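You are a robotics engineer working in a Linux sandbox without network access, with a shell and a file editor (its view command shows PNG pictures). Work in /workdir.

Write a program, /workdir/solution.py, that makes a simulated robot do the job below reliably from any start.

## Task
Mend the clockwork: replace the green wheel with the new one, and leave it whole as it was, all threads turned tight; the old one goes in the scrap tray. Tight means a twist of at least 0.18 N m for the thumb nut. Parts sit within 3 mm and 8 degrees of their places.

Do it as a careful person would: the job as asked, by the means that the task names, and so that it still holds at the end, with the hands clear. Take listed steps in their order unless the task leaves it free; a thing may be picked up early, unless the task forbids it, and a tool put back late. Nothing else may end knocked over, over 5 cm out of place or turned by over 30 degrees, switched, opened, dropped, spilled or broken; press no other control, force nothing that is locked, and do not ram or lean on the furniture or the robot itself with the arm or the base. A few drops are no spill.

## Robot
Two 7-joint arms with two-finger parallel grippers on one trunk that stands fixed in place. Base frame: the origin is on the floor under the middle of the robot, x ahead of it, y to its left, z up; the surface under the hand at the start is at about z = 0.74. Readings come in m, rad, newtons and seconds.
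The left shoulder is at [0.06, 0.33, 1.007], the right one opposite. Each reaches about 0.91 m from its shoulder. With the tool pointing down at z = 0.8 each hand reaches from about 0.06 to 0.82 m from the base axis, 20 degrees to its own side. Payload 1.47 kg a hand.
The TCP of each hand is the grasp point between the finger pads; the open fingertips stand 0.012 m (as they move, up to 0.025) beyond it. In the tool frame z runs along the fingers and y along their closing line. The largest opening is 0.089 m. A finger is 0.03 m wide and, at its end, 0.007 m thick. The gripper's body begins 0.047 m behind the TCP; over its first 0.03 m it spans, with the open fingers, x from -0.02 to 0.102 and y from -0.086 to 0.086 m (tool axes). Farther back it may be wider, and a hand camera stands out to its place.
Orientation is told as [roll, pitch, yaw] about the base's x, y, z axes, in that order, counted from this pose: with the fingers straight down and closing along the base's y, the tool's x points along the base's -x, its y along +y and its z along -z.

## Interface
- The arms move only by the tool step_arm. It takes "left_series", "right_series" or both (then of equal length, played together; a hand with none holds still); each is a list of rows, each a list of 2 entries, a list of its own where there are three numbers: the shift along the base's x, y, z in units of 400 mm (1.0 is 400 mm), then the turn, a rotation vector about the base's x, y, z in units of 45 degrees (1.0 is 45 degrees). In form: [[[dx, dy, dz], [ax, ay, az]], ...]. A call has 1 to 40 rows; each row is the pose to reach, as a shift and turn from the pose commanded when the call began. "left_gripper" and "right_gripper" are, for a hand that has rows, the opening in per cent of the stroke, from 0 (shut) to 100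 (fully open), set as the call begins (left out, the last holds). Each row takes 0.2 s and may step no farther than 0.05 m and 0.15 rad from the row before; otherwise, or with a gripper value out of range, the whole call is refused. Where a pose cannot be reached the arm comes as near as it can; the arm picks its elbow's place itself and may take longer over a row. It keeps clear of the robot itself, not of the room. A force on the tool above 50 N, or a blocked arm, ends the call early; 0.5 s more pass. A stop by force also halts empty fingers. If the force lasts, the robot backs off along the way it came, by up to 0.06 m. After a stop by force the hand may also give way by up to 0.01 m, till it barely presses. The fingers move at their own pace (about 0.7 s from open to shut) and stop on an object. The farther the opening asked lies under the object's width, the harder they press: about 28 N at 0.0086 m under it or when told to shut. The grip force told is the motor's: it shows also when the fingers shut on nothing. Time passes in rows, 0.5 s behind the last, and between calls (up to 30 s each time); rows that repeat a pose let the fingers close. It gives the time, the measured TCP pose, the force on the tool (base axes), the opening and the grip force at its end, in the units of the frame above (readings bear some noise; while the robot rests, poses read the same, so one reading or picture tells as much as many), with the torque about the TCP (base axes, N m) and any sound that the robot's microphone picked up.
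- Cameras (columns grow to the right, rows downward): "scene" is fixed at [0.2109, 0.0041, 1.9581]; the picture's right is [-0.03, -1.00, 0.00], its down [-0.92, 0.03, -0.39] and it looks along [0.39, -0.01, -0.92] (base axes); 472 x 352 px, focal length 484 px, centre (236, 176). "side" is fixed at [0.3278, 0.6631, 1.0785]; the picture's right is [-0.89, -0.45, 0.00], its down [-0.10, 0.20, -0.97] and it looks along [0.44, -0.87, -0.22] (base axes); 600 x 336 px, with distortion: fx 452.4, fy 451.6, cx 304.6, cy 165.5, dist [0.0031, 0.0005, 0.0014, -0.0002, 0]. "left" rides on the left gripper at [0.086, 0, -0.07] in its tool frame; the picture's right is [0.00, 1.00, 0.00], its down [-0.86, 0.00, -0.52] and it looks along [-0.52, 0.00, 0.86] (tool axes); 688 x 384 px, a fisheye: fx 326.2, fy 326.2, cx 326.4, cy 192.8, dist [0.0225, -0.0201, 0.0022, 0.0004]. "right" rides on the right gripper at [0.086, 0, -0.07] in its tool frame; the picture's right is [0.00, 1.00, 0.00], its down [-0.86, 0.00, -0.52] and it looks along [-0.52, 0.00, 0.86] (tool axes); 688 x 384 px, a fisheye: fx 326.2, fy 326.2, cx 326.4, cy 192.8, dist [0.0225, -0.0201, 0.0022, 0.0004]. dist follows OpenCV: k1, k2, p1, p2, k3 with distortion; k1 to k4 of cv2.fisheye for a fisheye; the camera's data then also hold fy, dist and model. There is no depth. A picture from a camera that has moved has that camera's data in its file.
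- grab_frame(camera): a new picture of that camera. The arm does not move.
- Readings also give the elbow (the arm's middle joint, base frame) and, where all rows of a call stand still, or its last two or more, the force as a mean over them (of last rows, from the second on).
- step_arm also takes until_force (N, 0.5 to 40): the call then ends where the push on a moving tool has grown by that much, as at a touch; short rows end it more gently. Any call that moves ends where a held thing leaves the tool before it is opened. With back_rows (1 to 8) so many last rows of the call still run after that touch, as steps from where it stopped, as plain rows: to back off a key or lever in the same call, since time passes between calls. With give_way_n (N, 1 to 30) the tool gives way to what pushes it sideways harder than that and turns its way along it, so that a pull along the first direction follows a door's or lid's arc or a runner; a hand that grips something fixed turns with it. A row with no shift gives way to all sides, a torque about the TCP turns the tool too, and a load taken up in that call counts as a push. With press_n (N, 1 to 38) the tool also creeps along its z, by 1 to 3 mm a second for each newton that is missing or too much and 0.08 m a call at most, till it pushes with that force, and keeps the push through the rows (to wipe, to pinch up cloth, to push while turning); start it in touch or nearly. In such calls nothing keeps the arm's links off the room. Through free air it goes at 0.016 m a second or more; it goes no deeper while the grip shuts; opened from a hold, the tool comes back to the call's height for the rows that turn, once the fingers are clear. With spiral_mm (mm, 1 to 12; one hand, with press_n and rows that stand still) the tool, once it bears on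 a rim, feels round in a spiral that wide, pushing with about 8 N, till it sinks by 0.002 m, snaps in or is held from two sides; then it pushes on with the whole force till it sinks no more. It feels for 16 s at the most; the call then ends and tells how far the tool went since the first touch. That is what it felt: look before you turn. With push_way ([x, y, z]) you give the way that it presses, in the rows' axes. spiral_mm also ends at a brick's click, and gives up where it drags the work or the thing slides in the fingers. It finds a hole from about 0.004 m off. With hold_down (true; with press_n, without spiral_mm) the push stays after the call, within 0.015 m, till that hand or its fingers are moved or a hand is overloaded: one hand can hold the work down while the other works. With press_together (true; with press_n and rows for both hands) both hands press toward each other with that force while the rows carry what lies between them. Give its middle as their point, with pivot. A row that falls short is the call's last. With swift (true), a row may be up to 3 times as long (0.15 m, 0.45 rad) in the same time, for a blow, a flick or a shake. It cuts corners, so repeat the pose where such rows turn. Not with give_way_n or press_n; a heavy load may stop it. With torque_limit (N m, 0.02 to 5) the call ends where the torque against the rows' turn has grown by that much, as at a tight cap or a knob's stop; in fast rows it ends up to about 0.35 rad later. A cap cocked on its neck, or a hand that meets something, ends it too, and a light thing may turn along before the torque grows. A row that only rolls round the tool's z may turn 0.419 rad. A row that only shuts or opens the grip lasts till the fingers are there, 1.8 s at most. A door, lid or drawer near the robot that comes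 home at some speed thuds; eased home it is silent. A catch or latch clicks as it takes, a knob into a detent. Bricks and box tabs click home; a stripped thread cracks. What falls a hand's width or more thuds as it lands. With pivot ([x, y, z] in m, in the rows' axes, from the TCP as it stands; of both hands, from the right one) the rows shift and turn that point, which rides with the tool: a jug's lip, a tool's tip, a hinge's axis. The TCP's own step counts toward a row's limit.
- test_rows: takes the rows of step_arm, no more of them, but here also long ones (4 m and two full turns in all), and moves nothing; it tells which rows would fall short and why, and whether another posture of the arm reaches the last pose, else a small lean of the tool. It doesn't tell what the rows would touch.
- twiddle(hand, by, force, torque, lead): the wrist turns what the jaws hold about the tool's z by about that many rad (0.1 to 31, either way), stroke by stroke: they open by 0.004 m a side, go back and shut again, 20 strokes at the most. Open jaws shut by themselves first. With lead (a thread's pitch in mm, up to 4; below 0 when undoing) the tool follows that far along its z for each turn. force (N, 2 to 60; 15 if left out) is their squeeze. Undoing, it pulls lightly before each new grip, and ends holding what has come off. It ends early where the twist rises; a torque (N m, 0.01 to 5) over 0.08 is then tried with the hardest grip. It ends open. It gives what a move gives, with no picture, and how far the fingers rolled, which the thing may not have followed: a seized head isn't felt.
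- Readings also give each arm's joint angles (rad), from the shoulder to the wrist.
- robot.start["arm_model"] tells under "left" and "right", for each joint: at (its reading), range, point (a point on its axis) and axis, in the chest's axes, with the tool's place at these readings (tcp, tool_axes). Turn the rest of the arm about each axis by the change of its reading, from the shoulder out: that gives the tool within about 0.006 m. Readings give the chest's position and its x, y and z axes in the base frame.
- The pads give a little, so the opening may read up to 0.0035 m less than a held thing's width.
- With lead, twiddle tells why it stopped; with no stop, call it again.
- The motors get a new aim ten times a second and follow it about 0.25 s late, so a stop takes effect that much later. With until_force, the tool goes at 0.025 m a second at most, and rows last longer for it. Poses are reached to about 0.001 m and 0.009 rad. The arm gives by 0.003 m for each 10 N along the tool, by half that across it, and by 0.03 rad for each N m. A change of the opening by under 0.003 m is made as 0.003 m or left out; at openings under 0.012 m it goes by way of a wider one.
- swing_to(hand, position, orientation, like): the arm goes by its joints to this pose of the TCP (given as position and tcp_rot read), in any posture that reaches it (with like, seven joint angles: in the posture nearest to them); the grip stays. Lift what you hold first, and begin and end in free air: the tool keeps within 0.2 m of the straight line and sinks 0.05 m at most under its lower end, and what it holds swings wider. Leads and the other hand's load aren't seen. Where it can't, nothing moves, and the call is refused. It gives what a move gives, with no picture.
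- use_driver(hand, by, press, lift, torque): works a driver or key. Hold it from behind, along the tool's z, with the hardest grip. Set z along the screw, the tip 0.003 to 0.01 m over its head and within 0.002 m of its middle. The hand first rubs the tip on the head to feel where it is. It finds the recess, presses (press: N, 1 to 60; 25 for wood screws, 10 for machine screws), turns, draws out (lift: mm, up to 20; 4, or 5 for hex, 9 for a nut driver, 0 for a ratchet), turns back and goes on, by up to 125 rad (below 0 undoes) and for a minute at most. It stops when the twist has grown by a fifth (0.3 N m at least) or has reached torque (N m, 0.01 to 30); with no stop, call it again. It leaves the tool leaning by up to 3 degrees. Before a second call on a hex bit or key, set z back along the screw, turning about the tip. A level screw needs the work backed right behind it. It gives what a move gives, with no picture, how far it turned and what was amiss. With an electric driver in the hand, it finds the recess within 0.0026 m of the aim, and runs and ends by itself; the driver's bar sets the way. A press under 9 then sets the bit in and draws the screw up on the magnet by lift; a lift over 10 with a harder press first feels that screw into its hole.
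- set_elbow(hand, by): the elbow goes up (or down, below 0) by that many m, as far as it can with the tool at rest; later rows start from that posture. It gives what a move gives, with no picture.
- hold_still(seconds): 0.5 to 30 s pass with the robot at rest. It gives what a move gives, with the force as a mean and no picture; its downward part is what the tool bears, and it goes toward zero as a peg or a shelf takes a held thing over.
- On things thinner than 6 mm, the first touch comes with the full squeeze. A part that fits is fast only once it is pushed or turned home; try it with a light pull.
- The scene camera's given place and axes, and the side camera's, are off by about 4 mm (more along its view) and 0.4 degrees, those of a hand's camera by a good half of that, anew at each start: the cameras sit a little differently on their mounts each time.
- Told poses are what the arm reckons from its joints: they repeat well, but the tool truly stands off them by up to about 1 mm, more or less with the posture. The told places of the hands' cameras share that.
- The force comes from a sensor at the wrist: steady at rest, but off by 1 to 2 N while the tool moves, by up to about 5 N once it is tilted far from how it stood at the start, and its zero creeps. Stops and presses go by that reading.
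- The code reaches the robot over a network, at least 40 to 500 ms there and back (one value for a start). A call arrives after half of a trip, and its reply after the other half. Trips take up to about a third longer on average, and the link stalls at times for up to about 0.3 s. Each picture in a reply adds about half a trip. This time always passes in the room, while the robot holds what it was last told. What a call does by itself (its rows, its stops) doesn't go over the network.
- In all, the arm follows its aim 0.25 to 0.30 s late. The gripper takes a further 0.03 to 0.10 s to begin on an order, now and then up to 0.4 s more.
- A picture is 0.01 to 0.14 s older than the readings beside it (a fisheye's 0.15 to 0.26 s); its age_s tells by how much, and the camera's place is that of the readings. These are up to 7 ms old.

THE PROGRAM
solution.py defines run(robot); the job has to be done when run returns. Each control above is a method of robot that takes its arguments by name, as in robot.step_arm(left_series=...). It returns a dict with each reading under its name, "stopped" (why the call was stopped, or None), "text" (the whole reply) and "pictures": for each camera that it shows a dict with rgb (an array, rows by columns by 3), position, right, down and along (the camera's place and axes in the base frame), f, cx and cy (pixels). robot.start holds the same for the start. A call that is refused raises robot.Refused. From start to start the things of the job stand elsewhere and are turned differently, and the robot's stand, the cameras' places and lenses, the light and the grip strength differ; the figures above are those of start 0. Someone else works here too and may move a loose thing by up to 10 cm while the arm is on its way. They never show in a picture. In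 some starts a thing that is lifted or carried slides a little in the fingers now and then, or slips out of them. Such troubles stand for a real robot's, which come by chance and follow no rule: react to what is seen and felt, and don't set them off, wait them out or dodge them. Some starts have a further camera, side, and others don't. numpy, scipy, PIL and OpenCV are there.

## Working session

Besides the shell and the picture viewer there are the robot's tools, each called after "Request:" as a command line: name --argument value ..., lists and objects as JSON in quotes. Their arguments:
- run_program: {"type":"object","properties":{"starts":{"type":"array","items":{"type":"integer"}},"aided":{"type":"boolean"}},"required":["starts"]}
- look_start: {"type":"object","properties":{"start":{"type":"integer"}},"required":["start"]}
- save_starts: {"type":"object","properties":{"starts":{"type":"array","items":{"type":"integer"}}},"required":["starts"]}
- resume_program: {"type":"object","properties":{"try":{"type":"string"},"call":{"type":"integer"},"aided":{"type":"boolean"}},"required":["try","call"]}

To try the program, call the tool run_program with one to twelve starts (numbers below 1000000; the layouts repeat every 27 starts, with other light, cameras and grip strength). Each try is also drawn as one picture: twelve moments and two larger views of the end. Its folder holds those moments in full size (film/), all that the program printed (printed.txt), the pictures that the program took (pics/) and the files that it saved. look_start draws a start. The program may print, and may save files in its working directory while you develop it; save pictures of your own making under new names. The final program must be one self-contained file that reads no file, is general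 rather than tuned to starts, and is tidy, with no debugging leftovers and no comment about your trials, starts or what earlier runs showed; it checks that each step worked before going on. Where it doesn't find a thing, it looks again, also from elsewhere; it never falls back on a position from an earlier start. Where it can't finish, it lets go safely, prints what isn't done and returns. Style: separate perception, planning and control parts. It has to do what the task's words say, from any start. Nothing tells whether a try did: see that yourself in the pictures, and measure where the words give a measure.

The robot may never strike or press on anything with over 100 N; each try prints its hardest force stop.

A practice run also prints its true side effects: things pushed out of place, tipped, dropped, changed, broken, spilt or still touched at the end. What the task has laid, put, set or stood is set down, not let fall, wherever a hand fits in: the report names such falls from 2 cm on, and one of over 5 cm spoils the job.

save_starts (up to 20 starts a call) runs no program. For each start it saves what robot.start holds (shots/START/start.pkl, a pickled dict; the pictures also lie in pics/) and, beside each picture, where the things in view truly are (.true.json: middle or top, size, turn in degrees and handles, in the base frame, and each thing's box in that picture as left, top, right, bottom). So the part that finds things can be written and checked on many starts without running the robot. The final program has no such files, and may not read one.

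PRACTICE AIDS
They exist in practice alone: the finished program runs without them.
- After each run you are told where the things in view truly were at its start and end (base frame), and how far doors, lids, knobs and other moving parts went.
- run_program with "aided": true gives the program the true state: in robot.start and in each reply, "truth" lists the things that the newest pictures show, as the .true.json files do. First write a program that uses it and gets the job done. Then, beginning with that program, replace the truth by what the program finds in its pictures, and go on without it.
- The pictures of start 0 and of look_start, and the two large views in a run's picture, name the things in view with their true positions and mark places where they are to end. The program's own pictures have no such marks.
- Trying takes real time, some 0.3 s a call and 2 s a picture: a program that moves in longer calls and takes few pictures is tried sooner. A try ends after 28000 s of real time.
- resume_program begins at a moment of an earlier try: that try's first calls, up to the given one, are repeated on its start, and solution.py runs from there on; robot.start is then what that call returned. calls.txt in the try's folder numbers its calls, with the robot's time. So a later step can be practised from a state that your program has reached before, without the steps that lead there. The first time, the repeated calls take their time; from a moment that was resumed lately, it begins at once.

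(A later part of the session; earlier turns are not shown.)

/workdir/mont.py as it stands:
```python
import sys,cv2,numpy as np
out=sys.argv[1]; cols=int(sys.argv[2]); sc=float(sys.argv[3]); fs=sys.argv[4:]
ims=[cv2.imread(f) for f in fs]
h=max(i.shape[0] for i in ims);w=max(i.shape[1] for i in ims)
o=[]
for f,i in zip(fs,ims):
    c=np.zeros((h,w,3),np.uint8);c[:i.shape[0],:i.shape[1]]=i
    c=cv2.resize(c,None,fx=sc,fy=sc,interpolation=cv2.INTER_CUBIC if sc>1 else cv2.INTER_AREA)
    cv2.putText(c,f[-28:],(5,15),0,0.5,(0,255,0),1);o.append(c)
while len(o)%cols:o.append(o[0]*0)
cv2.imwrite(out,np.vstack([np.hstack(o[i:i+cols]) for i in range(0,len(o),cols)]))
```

```bash
cd /workdir; cat src/d_plan.py src/e_control.py
```

```text
# ======================================================================== planning

CARRY_HEIGHT = TABLE + Clock.nut_top + 0.007
ENOUGH_SLACK = 0.015
FINGER_ROOM = 0.016


@dataclass(eq=False)
class Part:
    """A part of the job: its seat in the clock's frame, whether it is on that seat, and where it was last seen."""
    name: str
    shape: object
    seat: Pose
    seated: bool = True
    pose: Pose = None


def list_parts():
    hub = Clock.plate_top + Wheel.height
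    block = Pose.level((0, Bridge.block, Clock.bridge_top - Bridge.plate), np.pi / 2)
    return (Part("left thumb nut", Nut, Pose((0, Clock.stud, Clock.nut_top))),
            Part("right thumb nut", Nut, Pose((0, -Clock.stud, Clock.nut_top))),
            Part("bridge", Bridge, block),
            Part("steel wheel", STEEL_WHEEL, Pose((0, Clock.steel_pin, hub))),
            Part("green wheel", GREEN_WHEEL, Pose((0, Clock.middle_pin, hub))),
            Part("new wheel", BRASS_WHEEL, Pose((0, Clock.middle_pin, hub)), seated=False))


class Reach:
    """What one arm can reach, from the lengths of its links."""

    def __init__(self, model, chest):
        shoulder, _, _, elbow, wrist, _, _ = np.array(model["point"])
        offset = wrist - model["tcp"]
        tool_z = np.array(model["tool_axes"])[2]
        self.shoulder = shoulder + chest
        self.length = np.linalg.norm(elbow - shoulder) + np.linalg.norm(wrist - elbow)
        self.wrist_back = abs(offset @ tool_z)
        self.wrist_aside = np.linalg.norm(np.cross(offset, tool_z))
        self.sign = np.sign(self.shoulder[1])

    def slack(self, hand):
        """How much farther the arm could stretch with the hand in this pose."""
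        x, y, z = hand.inward(self.shoulder)
        return self.length - np.hypot(np.hypot(x, y) - self.wrist_aside, z - self.wrist_back)

    def slack_over(self, place):
        return self.slack(Pose([*place[:2], TABLE + 0.15]))

    def outward(self, place):
        return unit((place - self.shoulder) * (1, 1, 0))

    def drawn_in(self, hand):
        """The pose, moved toward the shoulder as far as it takes to reach it."""
        while self.slack(hand) < ENOUGH_SLACK and gap(hand.at, self.shoulder) > 0.3:
            hand = hand.shifted(-0.005 * self.outward(hand.at))
        return hand

    def vantage(self, place, height, swing):
        """A pose from which the hand's camera, at that height over the table, looks down on the place."""
        axes = turn(self.sign * swing * UP)
        ahead = 0.086 - 0.33 * height
        return self.drawn_in(Pose([*(place + ahead * axes[:, 0])[:2], TABLE + height - 0.07], axes))


def grip_for(shape, pose, yaw):
    """The hand's pose, at that yaw, for gripping an upright part."""
    return Pose.level(pose.at + (finger_length(shape.width) - shape.grip_depth) * UP, yaw)


def facing(shape, pose, yaw):
    """The upright pose of a part; a round one has no yaw of its own and takes the one given."""
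    return Pose.level(pose.at, yaw if shape.round else pose.yaw)


def obstacles(clock, parts):
    """The clock and the parts that lie about, as rows of x, y, top and radius."""
    front, back, side = Clock.base
    rows = [(*clock.outward((x, y, Clock.dial[2])), 0.015)
            for x in np.linspace(front + 0.012, back - 0.012, 8) for y in np.linspace(0.012 - side, side - 0.012, 10)]
    rows += [(*clock.outward((0, y, Clock.nut_top)), 0.014) for y in np.linspace(-Clock.stud, Clock.stud, 9)]
    for part in parts:
        if part.pose is not None and not part.seated:
            rows += [(*point, part.shape.radius) for point in part.pose.outward(part.shape.outline)]
    return np.array(rows)


def hand_clearance(hand, opening, things):
    """The least level distance from the fingers, the gripper's body and the camera to things as high as they are."""
    tip = -finger_length(opening)
    bulges = [(x, side * (opening / 2 + y), z, radius) for side in (1, -1)
              for x, y, z, radius in ((0.009, 0.005, tip, 0.008), (-0.009, 0.005, tip, 0.008), (0, 0.025, tip + 0.034, 0.018))]
    bulges = np.array(bulges + [(0, 0.06, 0.047, 0.026), (0, -0.06, 0.047, 0.026), (-0.075, 0, 0.047, 0.035)])
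    points = hand.outward(bulges[:, :3])[:, None]
    distance = gap(points, things) - bulges[:, 3:] - things[:, 3]
    return np.where(things[:, 2] > points[..., 2] - 0.004, distance, 1.0).min()


def plan_grip(reach, shape, pose, things):
    """The hand's pose for taking a loose part or setting it down: clear of other things, the wrist at ease."""
    yaws = reach.sign * (np.pi / 2 + np.arange(-5, 9) * 0.22) if shape.round else pose.yaw + np.array([0, np.pi])

    def merit(hand):
        swing = (reach.sign * hand.yaw) % (2 * np.pi)
        room = min(hand_clearance(hand, shape.width + FINGER_ROOM, things), 0.015)
        return room - 0.002 * abs(swing - np.pi / 2) - (not 0.25 < swing < 5.6)

    return max((grip_for(shape, pose, yaw) for yaw in yaws), key=merit)


def plan_parking(shape, near, clock, reaches, clutter, things):
    """A pose on bare table in front of the clock, close to a place and in easy reach of these arms."""
    clutter_at = clutter.within(shape.radius + 0.018)
    best_cost, best_pose = np.inf, None
    for x in np.arange(-0.18, -0.095, 0.01):
        for y in np.arange(-0.24, 0.241, 0.015):
            pose = clock @ Pose.level((x, y, shape.height), np.pi / 2)
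            points = pose.outward(shape.outline)
            room = (gap(points[:, None], things) - things[:, 3]).min() - shape.radius
            slack = min(reach.slack_over(pose.at) for reach in reaches)
            cost = (gap(pose.at, near) + 10 * max(clutter_at(points).max() - 0.035, 0)
                    + 20 * max(0.04 - room, 0) + 30 * max(0.03 - slack, 0))
            if cost < best_cost:
                best_cost, best_pose = cost, pose
    return best_pose.at_height(TABLE + shape.height)


def plan_scrapping(reach, tray, shape, yaw):
    """The old wheel's pose in the tray; at the end of the arm's reach, on the near side and leaning a little."""
    outward = reach.outward(tray.at)
    for inset, lean in ((0, 0), (0.012, 0), (0.012, 0.07), (0.012, 0.14), (0.018, 0.22), (0.022, 0.32)):
        foot = Pose(tray.at - inset * outward, turn(lean * np.cross(outward, UP)))
        pose = foot @ Pose.level((0, 0, shape.height), yaw)
        if reach.slack(pose.shifted(0.06 * UP)) > ENOUGH_SLACK:
            break
    return pose


def search_pattern(step):
    """Level offsets to try a part at: the aim itself, then two rings round it."""
    rings = [ring((0, 0, 0), k * step, 6 * k, ANY_CHANGE).at for k in (1, 2)]
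    return np.vstack([np.zeros((2, 3)), *rings])


# ======================================================================== control

class Mishap(Exception):
    """A step did not go as planned; it may be tried again."""


class Link:
    """The robot, with its latest readings."""

    def __init__(self, robot):
        self.robot = robot
        self.readings = robot.start

    def call(self, control, **arguments):
        """Runs a control and gives the reason why it stopped early, if it did."""
        try:
            self.readings = getattr(self.robot, control)(**arguments)
        except self.robot.Refused as refusal:
            raise Mishap(f"{control} was refused: {refusal}") from refusal
        return self.readings["stopped"]

    def picture(self, camera):
        return self.robot.grab_frame(camera=camera)["pictures"][camera]


class Hand:
    """One arm with its gripper and camera. The hand's frame has z up the fingers and y along their closing line."""
    STROKE, ROLL_LIMIT = 0.089, 2.72
    EASY_POSTURE = [0.8, -0.25, -0.35, 2.1, -0.08, 1.3, -2.4]

    def __init__(self, link, side):
        self.link, self.side = link, side
        self.reach = Reach(link.readings["arm_model"][side], np.array(link.readings["chest position"]))
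        self.sign = self.reach.sign
        self.rest_pose = Pose.level((0.36, self.sign * 0.36, TABLE + 0.28), self.sign * 0.6)
        self.mount = np.zeros(6)
        self.clock = None
        self.load = None
        self.held = None

    def read(self, name):
        return self.link.readings[f"{self.side}_{name}"]

    @property
    def pose(self):
        return Pose(self.read("position"), Rotation.from_euler("xyz", self.read("tcp_rot")).as_matrix())

    def look(self):
        return View(self.link.picture(self.side), self.pose, self.read("opening")).mounted(self.mount)

    def glide(self, shift=(0, 0, 0), rotvec=(0, 0, 0), stride=0.04, sweep=0.14, rest=0, opening=None, **options):
        """A straight shift and turn from the commanded pose. Gives the reason why it stopped early, if it did."""
        count = int(np.clip(np.ceil(max(np.linalg.norm(shift) / stride, np.linalg.norm(rotvec) / sweep)), 1, 40 - rest))
        whole = np.array([np.divide(shift, 0.4), np.divide(rotvec, np.pi / 4)])
        options[f"{self.side}_series"] = [(whole * min(k / count, 1)).tolist() for k in range(1, count + rest + 1)]
        if opening is not None:
            options[f"{self.side}_gripper"] = min(100 * opening / self.STROKE, 100)
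        stopped = self.link.call("step_arm", **options)
        if self.load is not None and not self.holds(self.load.shape):
            part, self.load = self.load, None
            part.pose = Pose.level(self.pose.at)
            raise Mishap(f"the {part.name} slipped out of the fingers")
        return stopped

    def mean_force(self):
        self.glide(rest=2)
        return np.array(self.read("mean force"))

    def holds(self, shape):
        return abs(self.read("opening") - shape.width) < 0.003

    def roll(self, angle, rise=0.0, **options):
        """Turns the hand about the upright, counter-clockwise seen from above."""
        return self.glide(rise * UP, angle * UP, sweep=0.4, **options)

    def room_to_roll(self, way):
        """How far the wrist can still roll that way (1 or -1), as a signed angle."""
        return way * self.ROLL_LIMIT - self.sign * self.read("joint angles")[6]

    def swing_toward(self, yaw):
        """The roll that brings the hand to a yaw without passing the end of the wrist's range."""
        joint = self.read("joint angles")[6]
        now = joint + 2.95 + wrap(self.sign * self.pose.yaw - joint - 2.95)
        return self.sign * ((self.sign * yaw + 0.3) % (2 * np.pi) - 0.3 - now)

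    def move(self, target, **options):
        """Goes straight to a pose through free air."""
        angle = self.swing_toward(target.yaw)
        stopped = self.roll(angle) if abs(angle) > 1.2 else None
        here = self.pose
        stopped = stopped or self.glide(target.at - here.at, Rotation.from_matrix(target.axes @ here.axes.T).as_rotvec(), **options)
        if stopped or np.linalg.norm(self.pose.at - target.at) > 0.01:
            raise Mishap(f"the {self.side} hand did not get to its goal ({stopped or 'out of reach'})")

    def carrying_height(self):
        """The lowest height of the TCP at which the fingers and their load pass over the clock."""
        return CARRY_HEIGHT + (finger_length(0) + 0.005 if self.load is None else self.load.shape.height - self.held.at[2])

    def travel(self, target, **options):
        """Goes up, across above everything on the table, and down to a pose."""
        z = self.carrying_height()
        if gap(self.pose.at, target.at) > 0.015 or abs(self.swing_toward(target.yaw)) > 0.2:
            if self.pose.at[2] < z - 0.002:
                self.move(self.reach.drawn_in(self.pose.at_height(z)), stride=0.025)
            if target.at[2] < z - 0.002:
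                self.move(self.reach.drawn_in(target.at_height(z)))
        self.move(target, stride=0.03, rest=2, **options)

    def settle(self, target):
        """Corrects the last fraction of a millimetre."""
        for gain in (1.0, 0.8, 0.7, 0.6):
            here = self.pose
            shift, rotvec = target.at - here.at, Rotation.from_matrix(target.axes @ here.axes.T).as_rotvec()
            if gap(target.at, here.at) < 0.0003 and abs(shift[2]) < 0.0007 and np.linalg.norm(rotvec) < 0.004:
                return
            self.glide(gain * shift, gain * rotvec, stride=0.01)

    def feel_to(self, z, force, stride=0.004):
        """Goes straight up or down to a height; says whether it met something on the way."""
        return bool(self.glide((z - self.pose.at[2]) * UP, stride=stride, until_force=force))

    def open_for(self, shape):
        self.load = None
        self.glide(opening=shape.width + FINGER_ROOM * 0.75)

    def shut_on(self, part):
        self.glide(opening=0)
        if not self.holds(part.shape):
            self.glide(opening=max(self.read("opening"), part.shape.width) + FINGER_ROOM / 2)
            raise Mishap(f"the fingers did not close on the {part.name}")

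    def twist_tight(self, torque):
        """Turns a nut on with the hardest grip; says whether the twist reached the torque. Ends open."""
        stopped = self.link.call("twiddle", hand=self.side, by=9.0, force=60, torque=torque, lead=1000 * Nut.pitch)
        return "rose to the torque" in (stopped or "")

    def unwind(self):
        """Brings the arm to its resting place in an easy posture."""
        try:
            self.link.call("swing_to", hand=self.side, position=self.rest_pose.at.tolist(),
                           orientation=[0.0, 0.0, float(self.rest_pose.yaw)], like=self.EASY_POSTURE)
        except Mishap:
            self.retire()

    def retire(self):
        if np.linalg.norm(self.pose.at - self.rest_pose.at) > 0.02:
            self.travel(self.rest_pose)
```

```bash
cd /workdir; cat src/f_job.py; cat dev/log.py; cat dev/load.py; cat build.sh
```

```text
# ======================================================================== the job

class Job:
    """Takes the clock apart down to the green wheel and builds it up again, checking every step."""
    TIGHT = 0.3
    PLACES_TO_SEARCH = ((-0.08, 0.17), (-0.12, -0.08), (0.03, 0.3), (-0.12, 0.34), (0.03, -0.22), (0.0, 0.0), (0.12, 0.15))

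    def __init__(self, robot):
        self.link = Link(robot)
        self.hands = [Hand(self.link, side) for side in ("left", "right")]
        self.parts = list_parts()
        self.clock = None
        self.tray = None
        self.clutter = None

    def steps(self):
        left_nut, right_nut, bridge, steel, green, new = self.parts
        steps = [("find the clock", self.prepare, ()), ("find the new wheel", self.search, (new,))]
        steps += [(f"take off the {part.name}", self.lay_aside, (part,)) for part in (left_nut, right_nut, bridge, steel)]
        steps += [("put the green wheel in the scrap tray", self.scrap, (green,))]
        steps += [(f"fit the {part.name}", self.install, (part,)) for part in (new, steel, bridge, left_nut, right_nut)]
        return steps + [("see that the green wheel is still in the scrap tray", self.scrap, (green,))]

    def run(self):
        steps = self.steps()
        while steps and self.attempt(*steps[0]):
            steps.pop(0)
        for hand in self.hands:
            self.attempt(f"clear the {hand.side} hand", hand.retire, ())
        print("Not done: " + "; ".join(step[0] for step in steps) + "." if steps else "The clockwork is mended.")

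    def attempt(self, label, step, arguments):
        for _ in range(6):
            try:
                step(*arguments)
                return True
            except Mishap as mishap:
                print(f"Could not {label} yet: {mishap}.")
                self.recover()
        return False

    def recover(self):
        """Empties the hands safely and lifts them clear."""
        for hand in self.hands:
            for action in (self.unload, self.lift_clear):
                try:
                    action(hand)
                except Mishap as mishap:
                    print(f"While making safe: {mishap}.")

    def unload(self, hand):
        part = hand.load
        if part is None:
            return
        if part.seated:
            hand.open_for(part.shape)
        else:
            self.lift_clear(hand)
            self.park(hand, [hand])

    def lift_clear(self, hand):
        z = CARRY_HEIGHT + 0.055
        if hand.load is None and hand.read("gripper_force") > 5 and hand.read("opening") > 0.003:
            hand.glide(opening=hand.read("opening") + FINGER_ROOM / 2)
        if hand.pose.at[2] < z - 0.005:
            hand.feel_to(z, 10)

    # ---------------------------------------------------------------- choosing hands

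    def use(self, hand):
        for other in self.hands:
            if other is not hand:
                other.retire()
        return hand

    def nearest_hand(self, place):
        return max(self.hands, key=lambda hand: hand.reach.slack_over(place))

    def hand_for(self, source, goal):
        """A hand that reaches both places, or else the one nearest to the goal."""
        def slack(hand):
            return min(hand.reach.slack_over(place) for place in (source, goal))
        hand = max(self.hands, key=slack)
        return hand if slack(hand) > ENOUGH_SLACK else self.nearest_hand(goal)

    def others(self, part):
        return obstacles(self.clock, [other for other in self.parts if other is not part])

    # ---------------------------------------------------------------- looking

    def prepare(self):
        for hand in self.hands:
            hand.unwind()
        self.clock = self.spot_clock()
        for hand in sorted(self.hands, key=lambda hand: hand.reach.slack_over(self.clock.at)):
            self.measure_clock(self.use(hand))

    def spot_clock(self):
        def views():
            yield View(self.link.picture("scene"))
            for hand in self.hands:
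                self.use(hand).travel(hand.reach.vantage(np.array([0.6, hand.sign * 0.1, TABLE]), 0.36, 0.4))
                yield hand.look()

        for view in views():
            clock = find_clock(view, (0.6, 0), 0.4, np.radians(np.arange(-180, 180, 6)), 0.004)
            if clock is not None:
                return clock
        raise Mishap("the clock is not in sight")

    def measure_clock(self, hand):
        """Views the whole clock at four turns of the wrist, which also tells how this hand's camera is mounted."""
        hand.mount, views = np.zeros(6), []
        for swing in (0.4, 1.9, 3.4, 4.9):
            post = hand.reach.drawn_in(Pose.level(self.clock.at + 0.16 * UP, hand.sign * swing))
            hand.travel(post, opening=Hand.STROKE)
            views.append(hand.look())
        rough = find_clock(views[0], self.clock.at, 0.04, self.clock.yaw + np.radians(np.arange(-9, 9.1, 1.5)), 0.002)
        fit = calibrate(views, rough or self.clock)
        if fit.support < 0.55:
            raise Mishap("the clock's edges do not match")
        hand.mount, hand.clock, self.clock = fit.mount, fit.pose, fit.pose

    def seat_in(self, view, hand, part):
        """The part's seat as this view shows it; for a round part, turned so that the fingers close across the bridge."""
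        fit = fit_clock(view, hand.clock)
        if fit.support < 0.45:
            raise Mishap("the clock is not where it was")
        return self.seat_of(hand, part, fit.pose)

    def seat_of(self, hand, part, clock=None):
        clock = clock or hand.clock
        seat = clock @ part.seat
        return facing(part.shape, seat, clock.yaw + hand.sign * np.pi / 2)

    def overviews(self, first):
        """Views from high over a place, then over the rest of the work area, then all again from another side."""
        places = [self.clock.outward((x, y, 0)) for x, y in self.PLACES_TO_SEARCH]
        for swing in (0.5, 2.0):
            for place in ([] if first is None else [first.at]) + places:
                hand = self.use(self.nearest_hand(place))
                hand.travel(hand.reach.vantage(place, 0.3, swing), opening=Hand.STROKE)
                yield hand.look(), place

    def recognise(self, view, part, centre, half):
        """The loose part's pose in this view, or None."""
        floors = [TABLE, TABLE + STAND_TOP, TABLE + Clock.plate_top] + [TABLE + TRAY_FLOOR] * (part.shape is GREEN_WHEEL)
        found = (find_round if part.shape.round else find_bridge)(view, part.shape, centre, half, floors)
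        twins = [other.pose.at for other in self.parts if other is not part and other.shape is part.shape and not other.seated]
        found = [pose for pose in found if all(gap(pose.at, twin) > 0.012 for twin in twins)]
        return min(found, key=lambda pose: gap(pose.at, centre), default=None)

    def search(self, part):
        for view, place in self.overviews(part.pose):
            pose = self.recognise(view, part, place, 0.2)
            if pose is not None:
                part.pose = pose
                return
        raise Mishap(f"the {part.name} is not in sight")

    def search_tray(self):
        """Finds the tray and gives the view that shows it."""
        first = self.tray or find_tray(View(self.link.picture("scene")), self.clock.at, 0.35)
        for view, place in self.overviews(first):
            tray = find_tray(view, place, 0.2)
            if tray is not None:
                self.tray = tray
                return view
        raise Mishap("the scrap tray is not in sight")

    def survey_table(self, hand):
        centre = self.clock.outward((-0.14, 0, 0))
        self.use(hand).travel(hand.reach.vantage(centre, 0.32, 0.25), opening=Hand.STROKE)
        self.clutter = Clutter(hand.look(), centre)

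    def parking_for(self, part, near, hands):
        return plan_parking(part.shape, near, self.clock, [hand.reach for hand in hands], self.clutter, self.others(part))

    def check_load(self, hand):
        """Measures how the part sits in the fingers, and gives the view."""
        view = hand.look()
        fit = fit_held(view, hand.load.shape, hand.pose @ hand.held)
        if fit.support > 0.45:
            hand.held = hand.pose.inverse() @ fit.pose
        return view

    # ---------------------------------------------------------------- taking and setting down

    def close_on(self, hand, part, pose, yaw):
        """Comes down round a part from above it and grips it."""
        grip = grip_for(part.shape, pose, yaw)
        hand.settle(grip.at_height(hand.pose.at[2]))
        if hand.feel_to(grip.at[2], 4) and hand.pose.at[2] > grip.at[2] + 0.0015:
            raise Mishap(f"the fingers met something over the {part.name}")
        hand.settle(grip)
        hand.shut_on(part)
        hand.held = grip.inverse() @ facing(part.shape, pose, yaw)

    def take_loose(self, hand, part):
        """Picks a part up from where it stands; says no where it turns out to lie beyond this hand."""
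        for _ in range(4):
            expected = part.pose
            if hand.reach.slack_over(expected.at) < ENOUGH_SLACK and hand is not self.nearest_hand(expected.at):
                return False
            grip = plan_grip(hand.reach, part.shape, expected, self.others(part))
            self.use(hand).travel(hand.reach.drawn_in(grip.shifted(0.06 * UP)), opening=part.shape.width + FINGER_ROOM)
            part.pose = self.recognise(hand.look(), part, expected.at, 0.12)
            if part.pose is None:
                part.pose = expected
                self.search(part)
                continue
            turned = 0 if part.shape.round else wrap(part.pose.yaw - expected.yaw)
            if np.linalg.norm(part.pose.at - expected.at) < 0.008 and abs(turned) < 0.1:
                self.close_on(hand, part, part.pose, grip.yaw + turned)
                hand.load = part
                hand.feel_to(hand.pose.at[2] + 0.03, 10)
                return True
        raise Mishap(f"the {part.name} is never where it was seen")

    def take_off(self, hand, part):
        """Takes a part off its seat in the clock."""
        shape, yaw = part.shape, hand.clock.yaw + hand.sign * np.pi / 2
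        above = grip_for(shape, self.seat_of(hand, part), yaw).shifted(0.05 * UP)
        self.use(hand).travel(above, opening=shape.width + FINGER_ROOM * 0.75)
        view = hand.look()
        seat = self.seat_in(view, hand, part)
        rise = rise_on_pin(view, shape, seat) or 0.0
        part.pose = seat.shifted(rise * UP if rise > 0.002 else 0)
        try:
            self.close_on(hand, part, part.pose, yaw)
        except Mishap:
            part.seated = hand.read("opening") > shape.width + FINGER_ROOM * 0.6
            raise
        if shape is Nut:
            self.unscrew(hand, part, part.pose.at[2] - seat.at[2])
        hand.load = part
        if hand.feel_to(seat.at[2] - hand.held.at[2] + shape.travel + 0.007, 10):
            raise Mishap(f"the {part.name} is caught")
        part.seated = False

    def set_down(self, hand, pose):
        """Stands the load on the table or in the tray, lets go, and sees that it stands."""
        part = hand.load
        if part.shape.round and pose.tilt < 0.01:
            pose = Pose.level(pose.at, plan_grip(hand.reach, part.shape, pose, self.others(part)).yaw)
        goal = pose @ hand.held.inverse()
        hand.travel(hand.reach.drawn_in(goal.at_height(max(hand.carrying_height(), goal.at[2] + 0.02))))
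        self.check_load(hand)
        goal = pose @ hand.held.inverse()
        hand.move(goal.at_height(goal.at[2] + 0.045))
        landed = hand.feel_to(goal.at[2] + 0.006, 3) or hand.feel_to(goal.at[2] - 0.005, 2, stride=0.0015)
        if not landed or hand.pose.at[2] > goal.at[2] + 0.005:
            self.clutter.forbid(pose.at)
            raise Mishap(f"the {part.name} found no footing")
        part.pose = facing(part.shape, (hand.pose @ hand.held).at_height(pose.at[2]), 0)
        hand.open_for(part.shape)
        hand.move(hand.reach.drawn_in(hand.pose.shifted(0.06 * UP)), stride=0.015, rest=2)
        return hand.look()

    def park(self, hand, hands):
        """Stands the load on a free spot that all of these hands reach."""
        part = hand.load
        view = self.set_down(hand, self.parking_for(part, hand.pose.at, hands))
        seen = self.recognise(view, part, part.pose.at, 0.06)
        if seen is None:
            raise Mishap(f"the {part.name} does not stand where it was set down")
        part.pose = seen

    def fetch(self, part, goal):
        """Gets a part into a hand that reaches the goal, by way of the table where no hand reaches both."""
        for _ in range(3):
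            source = (self.clock @ part.seat).at if part.seated else part.pose.at
            hand = self.hand_for(source, goal)
            nearest = self.nearest_hand(source)
            first = hand if hand.reach.slack_over(source) > ENOUGH_SLACK else nearest
            if first is not hand:
                self.survey_table(first)
            if part.seated:
                self.take_off(first, part)
            elif not self.take_loose(first, part):
                continue
            if first is hand:
                return hand
            self.park(first, self.hands)
        raise Mishap(f"the {part.name} stays out of reach")

    # ---------------------------------------------------------------- the steps

    def lay_aside(self, part):
        if not part.seated:
            self.search(part)
            if part.pose.at[2] < TABLE + part.shape.height + 0.005:
                return
        source = (self.clock @ part.seat).at if part.seated else part.pose.at
        self.survey_table(self.nearest_hand(source))
        hand = self.fetch(part, source)
        self.park(hand, [hand])

    def scrap(self, part):
        view = self.search_tray()
        if not part.seated and green_in(view, self.tray):
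            return
        hand = self.fetch(part, self.tray.at)
        yaw = hand.sign * np.pi / 2
        for _ in range(3):
            expected, pose = self.tray, plan_scrapping(hand.reach, self.tray, part.shape, yaw)
            hand.travel(hand.reach.drawn_in(Pose.level(pose.at, yaw).at_height(hand.carrying_height())))
            self.tray = find_tray(hand.look(), expected.at, 0.12)
            if self.tray is None:
                raise Mishap("the scrap tray is not where it was")
            if gap(self.tray.at, expected.at) < 0.015:
                break
        view = self.set_down(hand, plan_scrapping(hand.reach, self.tray, part.shape, yaw))
        if not green_in(view, self.tray):
            raise Mishap("the green wheel does not show in the tray")

    def install(self, part):
        if not part.seated:
            hand = self.fetch(part, (self.clock @ part.seat).at)
            self.thread_on(hand, part)
        else:
            hand = self.use(self.nearest_hand((self.clock @ part.seat).at))
        if part.shape is Nut:
            self.screw_down(hand, part)
        self.check_seated(hand, part)

    def check_seated(self, hand, part):
        seat = self.seat_of(hand, part)
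        hand.travel(grip_for(part.shape, seat, hand.clock.yaw + hand.sign * np.pi / 2).shifted(0.05 * UP))
        view = hand.look()
        rise = rise_on_pin(view, part.shape, self.seat_in(view, hand, part))
        if rise is None or rise > 0.002:
            self.take_off(hand, part)
            raise Mishap(f"the {part.name} is not down on its seat")

    def thread_on(self, hand, part):
        """Lowers the load over its pin or studs as far as it goes, and lets go."""
        shape = part.shape
        entry = shape.travel * UP
        goal = self.seat_of(hand, part) @ hand.held.inverse()
        hand.travel(goal.shifted(entry + 0.007 * UP))
        for offset in search_pattern(0.0009):
            view = self.check_load(hand)
            if (hand.held.tilt > 0.12):
                raise Mishap(f"the {part.name} has tipped in the fingers")
            goal = (self.seat_in(view, hand, part) @ hand.held.inverse()).shifted(offset)
            hand.settle(goal.shifted(entry + 0.0025 * UP))
            top = goal.at[2] + shape.travel
            hand.feel_to(top - 0.0035, 2, stride=0.001)
            if hand.pose.at[2] < top - 0.002:
                break
            hand.glide((top + 0.003 - hand.pose.at[2]) * UP, rest=2)
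        else:
            raise Mishap(f"the {part.name} does not go over its pin")
        part.seated = True
        if shape is Nut:
            hand.load = None
            hand.feel_to(goal.at[2] + Nut.thread - 0.002, 2, stride=0.001)
            return
        self.ease_home(hand, goal, 0.08 if shape.round else 0.004)
        hand.open_for(shape)
        hand.feel_to(hand.pose.at[2] + 0.02, 5)

    def ease_home(self, hand, goal, play):
        """Slides a threaded part down, working it to and fro where teeth or pins hold it up."""
        nudges = ring((0, 0, 0), 0.0006, 6, ANY_CHANGE).at[[0, 3, 1, 4, 2, 5]]
        for k, nudge in enumerate(nudges):
            if hand.pose.at[2] < goal.at[2] + 0.007 or not hand.feel_to(goal.at[2] + 0.006, 3, stride=0.003):
                hand.feel_to(goal.at[2] - 0.003, 3, stride=0.001)
            if hand.pose.at[2] < goal.at[2] + 0.0018:
                return
            hand.settle(goal.nudged([*nudge, 0, 0, play * (-1) ** k]).at_height(hand.pose.at[2] + 0.0015))

    def regrip_wound_back(self, hand, part, way):
        """Lets go of a nut, rolls the wrist back against the way of turning, and grips again."""
        hand.open_for(part.shape)
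        hand.roll(hand.room_to_roll(-way))
        hand.shut_on(part)

    def unscrew(self, hand, part, risen):
        while risen < Nut.thread + 0.003:
            angle = hand.room_to_roll(1)
            lead = Nut.pitch * angle / (2 * np.pi)
            hand.roll(angle, lead)
            risen += lead
            if risen > Nut.thread - 0.0005:
                before = hand.mean_force()
                hand.glide(0.0015 * UP)
                if before[2] - hand.mean_force()[2] < 1.8:
                    return
                hand.glide(-0.0015 * UP)
            self.regrip_wound_back(hand, part, 1)
        raise Mishap(f"the {part.name} does not come off")

    def screw_down(self, hand, part):
        """Runs a nut down its thread and tightens it."""
        seat = self.seat_of(hand, part)
        lowest = grip_for(Nut, seat, 0).at[2] - 0.002
        if not hand.holds(Nut):
            yaw = hand.clock.yaw + hand.sign * np.pi / 2
            hand.travel(grip_for(Nut, seat, yaw).shifted(0.05 * UP), opening=Nut.width + FINGER_ROOM * 0.75)
            view = hand.look()
            seat = self.seat_in(view, hand, part)
            self.close_on(hand, part, seat.shifted((rise_on_pin(view, Nut, seat) or 0.0) * UP), yaw)
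        for _ in range(10):
            angle = hand.room_to_roll(-1)
            if hand.roll(angle, Nut.pitch * angle / (2 * np.pi), torque_limit=0.1) or hand.pose.at[2] < lowest:
                break
            self.regrip_wound_back(hand, part, -1)
        hand.open_for(Nut)
        hand.roll(hand.swing_toward(hand.sign * np.pi))
        if not any(hand.twist_tight(self.TIGHT) for _ in range(3)):
            raise Mishap(f"the {part.name} does not get tight")
        hand.feel_to(hand.pose.at[2] + 0.02, 5)


def run(robot):
    Job(robot).run()


# ---- development logging
import pickle as _pk, time as _time
np.set_printoptions(precision=2, suppress=True, linewidth=200)
class _D: truth=[]; views=[]; job=None; depth=0; n=0; calls=0
def _t(): return _D.job.link.readings.get('t',0)
def _log(*a): print('%6.1f #%d'%(_t(),_D.calls),*a)
_pic=Link.picture
def _picture(self,camera):
    r=self.robot.grab_frame(camera=camera); _D.truth=r.get('truth') or []; _D.n+=1; _D.calls+=1
    return r['pictures'][camera]
Link.picture=_picture
_call=Link.call
def _call2(self,control,**a):
    _D.calls+=1; s=_call(self,control,**a)
    ex={k:v for k,v in self.readings.items() if 'sound' in k or 'heard' in k or 'microphone' in k}
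    if ex: _log('   SOUND',ex)
    if s and 'as much as was asked' not in s and 'torque grew' not in s: _log('   stop:',control,s[:160])
    return s
Link.call=_call2
_look=Hand.look
def _look2(self):
    v=_look(self); _D.views.append(dict(n=_D.n,t=_t(),side=self.side,at=v.hand.at,axes=v.hand.axes,opening=v.opening,mount=self.mount,truth=_D.truth,load=self.load and self.load.name,held=self.held and (self.held.at,self.held.axes),clock=self.clock and (self.clock.at,self.clock.axes)))
    _pk.dump(_D.views,open('views.pkl','wb')); return v
Hand.look=_look2
_N={'left thumb nut':'thumb nut','right thumb nut':'thumb nut','bridge':'clock bridge'}
def _true(name,at):
    ts=[t for t in _D.truth if t['name']==_N.get(name,name)]
    if not ts: return ''
    t=min(ts,key=lambda t:gap(t['centre'],at)); return 'T%s y%d tilt%d'%(t['centre'],t['yaw'],t['tilt'])
def _wrap(owner,name,fn):
    f=getattr(owner,name) if owner else globals()[name]
    def g(*a,**k):
        r=f(*a,**k); fn(r,*a,**k); return r
    setattr(owner,name,g) if owner else globals().__setitem__(name,g)
_rv=lambda p:Rotation.from_matrix(p.axes).as_rotvec()*1e3
_wrap(None,'calibrate',lambda r,*a:_log('  calib',r.pose.at*1e3,'%.4f q%.2f'%(r.pose.yaw,r.support),r.mount*1e3))
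_wrap(None,'fit_clock',lambda r,v,g:_log('  v%d clock'%_D.n,(r.pose.at-g.at)*1e3,'%.1f q%.2f n%d'%(1e3*wrap(r.pose.yaw-g.yaw),r.support,r.count)))
def _held(r,v,shape,g):
    h=v.hand.inverse()@r.pose; d=g.inverse()@r.pose
    _log('  v%d held'%_D.n,h.at*1e3,'d',d.at*1e3,_rv(d),'tilt%.3f q%.2f n%d'%(h.tilt,r.support,r.count),*[_true(h_.load.name,r.pose.at) for h_ in _D.job.hands if h_.load])
_wrap(None,'fit_held',_held)
_wrap(Job,'recognise',lambda r,j,v,p,c,h:_log('  v%d see'%_D.n,p.name,r and r.at*1e3,r and '%.3f'%r.yaw,_true(p.name,c)))
_wrap(None,'find_tray',lambda r,*a:_log('  v%d tray'%_D.n,r and r.at*1e3,_true('scrap tray',(0,0))))
_fe=fit_edges
def _fe2(*a):
    r=_fe(*a); _D.best=max(getattr(_D,'best',0),r.support); return r
fit_edges=_fe2
_rp=rise_on_pin
def rise_on_pin(*a):
    _D.best=0; r=_rp(*a); _log('  v%d rise'%_D.n,r and '%.2f'%(r*1e3),'q%.2f'%_D.best); return r
_wrap(None,'plan_parking',lambda r,s,near,clock,reaches,cl,th:_log('  spot',r.at*1e3,'clutter %.3f'%cl.within(s.radius+0.018)(r.outward(s.outline)).max()))
def _settle(r,h,t): _D.err=(h.pose.at-t.at)*1e3,_rv(Pose((0,0,0),h.pose.axes@t.axes.T)); _D.aim=t
_wrap(Hand,'settle',_settle)
def _feel(r,h,z,force,stride=0.004):
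    if r or stride<0.002: _log('  feel',h.side[0],'to %.1f got %.1f'%(z*1e3,h.pose.at[2]*1e3),r,'xy err',(h.pose.at-_D.aim.at)[:2]*1e3 if gap(h.pose.at,_D.aim.at)<0.005 else '',_D.err[1],'F',h.read('wrist_force'),'M',h.read('moment'))
_wrap(Hand,'feel_to',_feel)
_wrap(Job,'unscrew',lambda r,j,h,p,ri:_log('  off at',h.pose.at*1e3))
_wrap(Job,'close_on',lambda r,j,h,p,*a:_log('  grip',h.side,p.name,h.pose.at*1e3,'op',h.read('opening'),'gf',h.read('gripper_force'),'F',h.read('wrist_force')))
_tt=Hand.twist_tight
def _tt2(h,q):
    z=h.pose.at[2]; r=_tt(h,q); _log('  twist',r,'z %.1f'%(z*1e3),h.link.readings.get('fingers rolled'),h.link.readings.get('strokes')); return r
Hand.twist_tight=_tt2
_att=Job.attempt
def _att2(j,label,step,args):
    _D.job=j; _log('==',label); return _att(j,label,step,args)
Job.attempt=_att2
_run=run
def run(robot):
    _run(robot)
    print(' '*2500+'.')
import sys,glob,pickle,json,numpy as np,cv2
np.set_printoptions(precision=2,suppress=True,linewidth=200)
exec(''.join(open(f).read() for f in sorted(glob.glob('/workdir/src/[a-d]_*.py'))))
def load(f,mount=None):
    d=pickle.load(open('/workdir/runs/'+f+'.pkl','rb'))
    hand=Pose(d['pos'],d['R']@np.diag([-1.,1,-1])) if d['pic'].get('model')=='fisheye' else None
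    v=View(d['pic'],hand,d['opening'])
    if mount is not None: v=v.mounted(mount)
    v.truth=d['truth']; v.side=d.get('side'); v.name=f
    return v
def truth(v,name): return [t for t in v.truth or [] if t['name']==name]
def overlay(v,model,pose,scale=3,half=110):
    e=model(pose.inward(v.camera.at)); e=e[v.shows(pose.outward(e.at))]
    im=cv2.resize(v.rgb[...,::-1].astype(np.uint8),None,fx=scale,fy=scale,interpolation=cv2.INTER_CUBIC)
    for p in v.project(pose.outward(e.at)): cv2.circle(im,tuple(((p+.5)*scale).astype(int)),1,(255,255,0),-1)
    if half is None: return im
    c=(v.project(pose.at)*scale).astype(int); h=int(half*scale)
    im=cv2.copyMakeBorder(im,h,h,h,h,cv2.BORDER_CONSTANT); c=np.clip(c,0,[im.shape[1]-2*h,im.shape[0]-2*h])
    return im[c[1]:c[1]+2*h,c[0]:c[0]+2*h]
def sheet(ims,cols,name='/workdir/m1.png'):
    ims=list(ims)+[np.zeros_like(ims[0])]*(-len(ims)%cols)
    cv2.imwrite(name,np.vstack([np.hstack(ims[i:i+cols]) for i in range(0,len(ims),cols)]))
def shot_truth(s):
    T={}
    for f in glob.glob('/workdir/shots/%d/pics/*.true.json'%s):
        d=json.load(open(f))
        for t in (d if isinstance(d,list) else d.get('things',d)): T[t['name']]=t
    return T
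#!/bin/sh
cd /workdir; cat src/[a-f]_*.py > solution.py; [ "$1" = clean ] || cat dev/log.py $2 >> solution.py; python3 -c "import solution" && wc -l solution.py
```

```bash
cd /workdir; ls runs/012_start8 runs/012_start8/pics | head -50; head -30 runs/012_start8/printed.txt | cut -c1-200
```

```text
runs/012_start8:
calls.txt
film
film.png
pics
printed.txt
solution.py
views.pkl

runs/012_start8/pics:
000_left.json
000_left.png
000_right.json
000_right.png
000_scene.json
000_scene.png
000_side.json
000_side.png
003_scene.json
003_scene.png
006_right.json
006_right.png
009_right.json
009_right.png
013_right.json
013_right.png
016_right.json
016_right.png
020_scene.json
020_scene.png
023_right.json
023_right.png
026_right.json
026_right.png
030_right.json
030_right.png
033_right.json
033_right.png
037_scene.json
037_scene.png
040_right.json
040_right.png
043_right.json
043_right.png
047_right.json
047_right.png
050_right.json
050_right.png
054_scene.json
054_scene.png
   0.0 #0 == find the clock
  18.2 #14   calib [697.11 154.32 739.97] 0.0104 q0.26 [-0.49  2.99 -5.26 -5.65  3.77  1.59]
Could not find the clock yet: the clock's edges do not match.
  39.5 #28   calib [700.66 157.43 739.99] -0.0492 q0.19 [ 1.48  1.7  -2.01 -1.83  6.81  0.07]
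Could not find the clock yet: the clock's edges do not match.
  60.5 #42   calib [694.95 153.53 739.97] 0.0046 q0.23 [-1.48  3.66 -5.84  0.38  0.31 -0.22]
Could not find the clock yet: the clock's edges do not match.
  81.5 #56   calib [697.59 154.73 739.97] 0.0111 q0.26 [-0.    3.59 -6.28 -5.32  1.75  0.1 ]
Could not find the clock yet: the clock's edges do not match.
 102.7 #70   calib [700.01 156.15 739.99] -0.0584 q0.16 [-0.53  1.05 -1.91  0.08 11.21  2.88]
Could not find the clock yet: the clock's edges do not match.
 123.8 #84   calib [695.47 153.71 739.97] 0.0071 q0.23 [-1.86  3.44 -5.39 -1.94  1.86  0.77]
Could not find the clock yet: the clock's edges do not match.
 123.8 #84 == clear the left hand
 123.8 #84 == clear the right hand
Not done: find the clock; find the new wheel; take off the left thumb nut; take off the right thumb nut; take off the bridge; take off the steel wheel; put the green wheel in the scrap tray; fit the n
                                                                                                                                                                                                        
```

```bash
cd /workdir; grep -v "  feel\|clock \[" runs/012_start17/printed.txt | cut -c1-190 | head -120
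```

```text
   0.0 #0 == find the clock
  17.6 #14   calib [655.84 -45.95 740.02] -0.0019 q0.96 [ 0.23 -1.01  3.53 -2.95  2.38  1.3 ]
  38.0 #27   calib [655.72 -45.07 740.01] -0.0052 q0.95 [-1.51 -1.31  1.27  3.62  0.74  0.23]
  38.0 #27 == find the new wheel
  48.4 #31   v10 see new wheel [544.86  16.46 781.03] 0.000 T[0.544, 0.017, 0.76] y-134 tilt0
  48.4 #31 == take off the left thumb nut
  55.9 #36   v12 rise 1.12 q0.93
  67.2 #46   grip left left thumb nut [655.1  34.  841.4] op 0.026 gf 27.5 F [-2.3, 0.3, 1.2]
 139.2 #82   off at [655.2  35.1 848.8]
 140.4 #83   spot [556.5  105.44 755.  ] clutter 0.019
 146.0 #87   v13 held [ -1.7   -0.28 -12.48] d [-1.7  -0.28  0.6 ] [-0.35 -6.47 -0.  ] tilt0.006 q0.95 n72 T[0.556, 0.106, 0.842] y172 tilt0
 154.9 #93   v14 see left thumb nut [557.19 106.15 755.05] 0.000 T[0.557, 0.107, 0.747] y172 tilt0
 154.9 #93 == take off the right thumb nut
 167.5 #100   v16 rise 0.77 q0.89
 178.9 #110   grip right right thumb nut [ 654.9 -126.5  839.9] op 0.026 gf 27.7 F [-2.7, -0.4, 0.0]
 259.2 #150   off at [ 655.6 -126.   848.4]
 260.5 #151   spot [ 545.34 -119.5   755.  ] clutter 0.017
 263.4 #154   v17 held [ -0.39   0.85 -12.26] d [-0.39  0.85  0.82] [  0.06 -16.09   0.  ] tilt0.016 q0.90 n73 T[0.545, -0.119, 0.842] y118 tilt1
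 272.2 #160   v18 see right thumb nut [ 545.97 -120.03  755.06] 0.000 T[0.545, -0.12, 0.747] y117 tilt0
 272.2 #160 == take off the bridge
 280.3 #166   v20 rise 0.68 q0.89
 289.2 #173   grip right bridge [655.8 -25.1 840.2] op 0.0148 gf 27.5 F [-2.3, -0.4, 0.3]
 291.0 #174   spot [ 475.42 -104.14  758.  ] clutter 0.027
 294.4 #177   v21 held [  0.33   0.89 -14.01] d [-0.33 -0.89 -0.26] [-1.14 -2.41 -3.54] tilt0.003 q0.79 n122 T[0.475, -0.123, 0.844] y-90 tilt0
 303.2 #183   v22 see bridge [ 475.05 -104.43  758.12] 1.564 T[0.474, -0.123, 0.749] y-90 tilt0
 303.2 #183 == take off the steel wheel
 313.1 #190   v24 rise 0.73 q0.60
 324.4 #200   grip right steel wheel [655.5 -78.7 822.5] op 0.014 gf 27.7 F [-0.1, -0.5, -0.1]
 327.8 #201   spot [ 554.87 -209.55  781.  ] clutter 0.024
 331.1 #204   v25 held [ -0.84   1.02 -14.02] d [-0.84  1.02  1.92] [ 0.3   1.06 -0.  ] tilt0.001 q0.76 n73 T[0.554, -0.21, 0.856] y-90 tilt1
 339.8 #210   v26 see steel wheel [ 555.86 -210.26  781.11] 0.000 T[0.555, -0.21, 0.76] y-90 tilt0
 339.8 #210 == put the green wheel in the scrap tray
 339.8 #211   v27 tray [ 717.22 -261.07  744.  ] T[0.71, -0.27, 0.751] y-90 tilt0
 343.8 #214   v28 tray [ 709.72 -271.57  744.  ] T[0.71, -0.27, 0.751] y-90 tilt0
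 346.7 #216   v29 rise 1.30 q0.61
 358.1 #226   grip right green wheel [655.7 -44.6 819.6] op 0.014 gf 28.0 F [-1.9, -0.4, -0.1]
 365.1 #230   v30 tray [ 709.72 -274.57  744.  ] T[0.71, -0.27, 0.751] y-90 tilt0
 366.5 #232   v31 held [ -0.1    1.05 -12.23] d [-0.1   1.05  0.51] [ 0.78  7.31 -0.01] tilt0.007 q0.69 n92 T[0.71, -0.275, 0.855] y-90 tilt0
 375.3 #238 == fit the new wheel
 381.6 #242   v33 see new wheel [544.69  16.9  781.11] 0.000 T[0.544, 0.017, 0.76] y-134 tilt0
 393.6 #252   grip right new wheel [544.2  17.2 793.5] op 0.014 gf 27.9 F [0.5, -0.5, 0.2]
 399.9 #257   v34 held [ -0.84   0.81 -11.1 ] d [-0.84  0.81  1.64] [-0.33  1.4   0.  ] tilt0.001 q0.78 n92 T[0.656, -0.047, 0.839] y-134 tilt0
 415.3 #268   v35 rise 1.15 q0.67
 415.3 #268 == fit the steel wheel
 418.6 #271   v36 see steel wheel [ 555.76 -210.31  781.09] 0.000 T[0.555, -0.21, 0.76] y-90 tilt0
 430.6 #281   grip right steel wheel [ 556.1 -210.4  796.5] op 0.014 gf 28.1 F [0.0, -0.3, -0.1]
 437.0 #286   v37 held [ -1.36   0.64 -14.47] d [-1.36  0.64  1.47] [   0.09 -108.41    0.02] tilt0.108 q0.58 n81 T[0.656, -0.079, 0.84] y-91 tilt1
 443.6 #293   v38 held [ -1.63   0.99 -13.59] d [-0.18  0.35  0.9 ] [  0.02 -18.51   0.  ] tilt0.127 q0.61 n80 T[0.655, -0.078, 0.834] y-91 tilt6
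Could not fit the steel wheel yet: the steel wheel has tipped in the fingers.
 445.6 #294   spot [ 554.87 -209.55  781.  ] clutter 0.024
 447.9 #296   v39 held [ -2.16   1.23 -13.71] d [-0.53  0.24 -0.05] [  0.15 -12.73   0.01] tilt0.140 q0.68 n81 T[0.553, -0.208, 0.854] y-91 tilt7
 456.6 #302   v40 see steel wheel [ 553.58 -206.    781.02] 0.000 T[0.553, -0.206, 0.76] y-91 tilt0
 460.8 #305   v41 see steel wheel [ 553.7  -206.    781.09] 0.000 T[0.553, -0.206, 0.76] y-91 tilt0
 472.9 #315   grip right steel wheel [ 554.4 -206.1  796.3] op 0.014 gf 27.9 F [-0.1, -0.3, 0.3]
 479.3 #320   v42 held [ -0.95   1.03 -14.09] d [-0.95  1.03  1.85] [-0.26 -8.23 -0.  ] tilt0.008 q0.74 n72 T[0.654, -0.079, 0.84] y-91 tilt2
 485.9 #327   v43 held [ -1.5    1.05 -13.83] d [-0.55  0.02  0.26] [-0.13  9.7   0.  ] tilt0.002 q0.69 n75 T[0.655, -0.079, 0.835] y-91 tilt1
 520.7 #358   v44 rise 1.16 q0.61
 520.7 #358 == fit the bridge
 524.1 #361   v45 see bridge [ 474.92 -104.63  758.21] 1.565 T[0.474, -0.123, 0.749] y-90 tilt0
 533.9 #367   grip right bridge [ 475.2 -104.6  771.9] op 0.0151 gf 28.0 F [0.1, -0.2, -0.1]
 536.2 #368    stop: step_arm stopped in row 8 (right hand): the held thing left the tool; the commanded pose is now the measured one
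Could not fit the bridge yet: the bridge slipped out of the fingers.
 544.1 #372   v46 see bridge [ 477.42 -102.88  758.08] 1.552 T[0.477, -0.122, 0.749] y-91 tilt0
 549.2 #376   v47 see bridge [ 477.87 -102.97  758.22] 1.551 T[0.477, -0.122, 0.749] y-91 tilt0
 561.5 #385   grip right bridge [ 477.8 -102.9  771.5] op 0.0151 gf 27.8 F [0.1, 0.0, 0.1]
 567.8 #390   v48 held [ -1.5    0.76 -12.28] d [ 1.5  -0.76  1.47] [-1.18 -3.49 -4.79] tilt0.004 q0.81 n121 T[0.655, -0.044, 0.841] y-90 tilt0
 574.3 #397   v49 held [ -1.24   0.74 -12.48] d [-0.26  0.02 -0.21] [-0.04  1.06  0.33] tilt0.003 q0.79 n121 T[0.656, -0.046, 0.835] y-90 tilt0
 587.9 #408   v50 rise 0.35 q0.79
 587.9 #408 == fit the left thumb nut
 596.3 #412   v51 see left thumb nut [557.44 106.31 755.06] 0.000 T[0.557, 0.107, 0.747] y172 tilt0
 607.2 #421   grip left left thumb nut [557.4 106.4 767.6] op 0.0255 gf 28.0 F [0.1, -0.3, -0.2]
 613.5 #426   v52 held [ -1.3   -0.45 -12.12] d [-1.3  -0.45  0.96] [ -0.56 -14.54  -0.02] tilt0.015 q0.95 n72 T[0.656, 0.036, 0.84] y170 tilt0
 708.5 #468    stop: twiddle the twist at the wrist rose to the torque asked for
 708.5 #468   twist True z 840.4 0.175 2
 713.9 #473   v53 rise 0.83 q0.93
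 713.9 #473 == fit the right thumb nut
 722.4 #477   v54 see right thumb nut [ 545.69 -119.95  755.06] 0.000 T[0.545, -0.12, 0.747] y117 tilt0
 731.2 #483   grip right right thumb nut [ 545.8 -119.7  768.2] op 0.026 gf 28.4 F [0.4, 0.0, 0.2]
 734.8 #485    stop: step_arm stopped in row 3 (right hand): the held thing left the tool; the commanded pose is now the measured one
Could not fit the right thumb nut yet: the right thumb nut slipped out of the fingers.
 738.7 #488   v55 see right thumb nut [588.12 -85.85 755.  ] 0.000 T[0.588, -0.086, 0.747] y116 tilt180
 742.8 #491   v56 see right thumb nut [586.87 -85.1  755.01] 0.000 T[0.588, -0.086, 0.747] y116 tilt180
Could not fit the right thumb nut yet: the fingers met something over the right thumb nut.
 757.3 #499   v57 see right thumb nut [587.1  -84.83 755.01] 0.000 T[0.588, -0.086, 0.747] y116 tilt180
Could not fit the right thumb nut yet: the fingers met something over the right thumb nut.
 771.6 #507   v58 see right thumb nut None None T[0.588, -0.086, 0.747] y116 tilt180
 774.0 #509   v59 see right thumb nut [588.56 -87.02 755.  ] 0.000 T[0.588, -0.086, 0.747] y116 tilt180
 776.8 #511   v60 see right thumb nut [586.85 -85.14 754.99] -0.000 T[0.588, -0.086, 0.747] y116 tilt180
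Could not fit the right thumb nut yet: the fingers met something over the right thumb nut.
 789.5 #517   v61 see right thumb nut [586.77 -84.94 755.01] 0.000 T[0.588, -0.086, 0.747] y116 tilt180
Could not fit the right thumb nut yet: the fingers met something over the right thumb nut.
 803.9 #525   v62 see right thumb nut [586.33 -84.64 754.98] -0.000 T[0.588, -0.086, 0.747] y116 tilt180
Could not fit the right thumb nut yet: the fingers met something over the right thumb nut.
 816.6 #531 == clear the left hand
 816.6 #531 == clear the right hand
Not done: fit the right thumb nut; see that the green wheel is still in the scrap tray.
                                                                                                                                                                                              
```

```bash
cd /workdir; python3 mont.py m1.png 2 1 runs/012_start8/pics/006_right.png runs/012_start8/pics/009_right.png runs/012_start8/pics/013_right.png runs/012_start8/pics/016_right.png; tail -5 runs/012_start17/calls.txt | cut -c1-300; ls runs/012_start17/pics | tail -20
```

```text
528 806.8 s step_arm
529 807.6 s step_arm
530 810.8 s step_arm
531 816.6 s step_arm
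532 820.2 s step_arm
521_left.json
521_left.png
526_right.json
526_right.png
537_right.json
537_right.png
540_right.json
540_right.png
549_right.json
549_right.png
557_right.json
557_right.png
559_right.json
559_right.png
561_right.json
561_right.png
567_right.json
567_right.png
576_right.json
576_right.png
```

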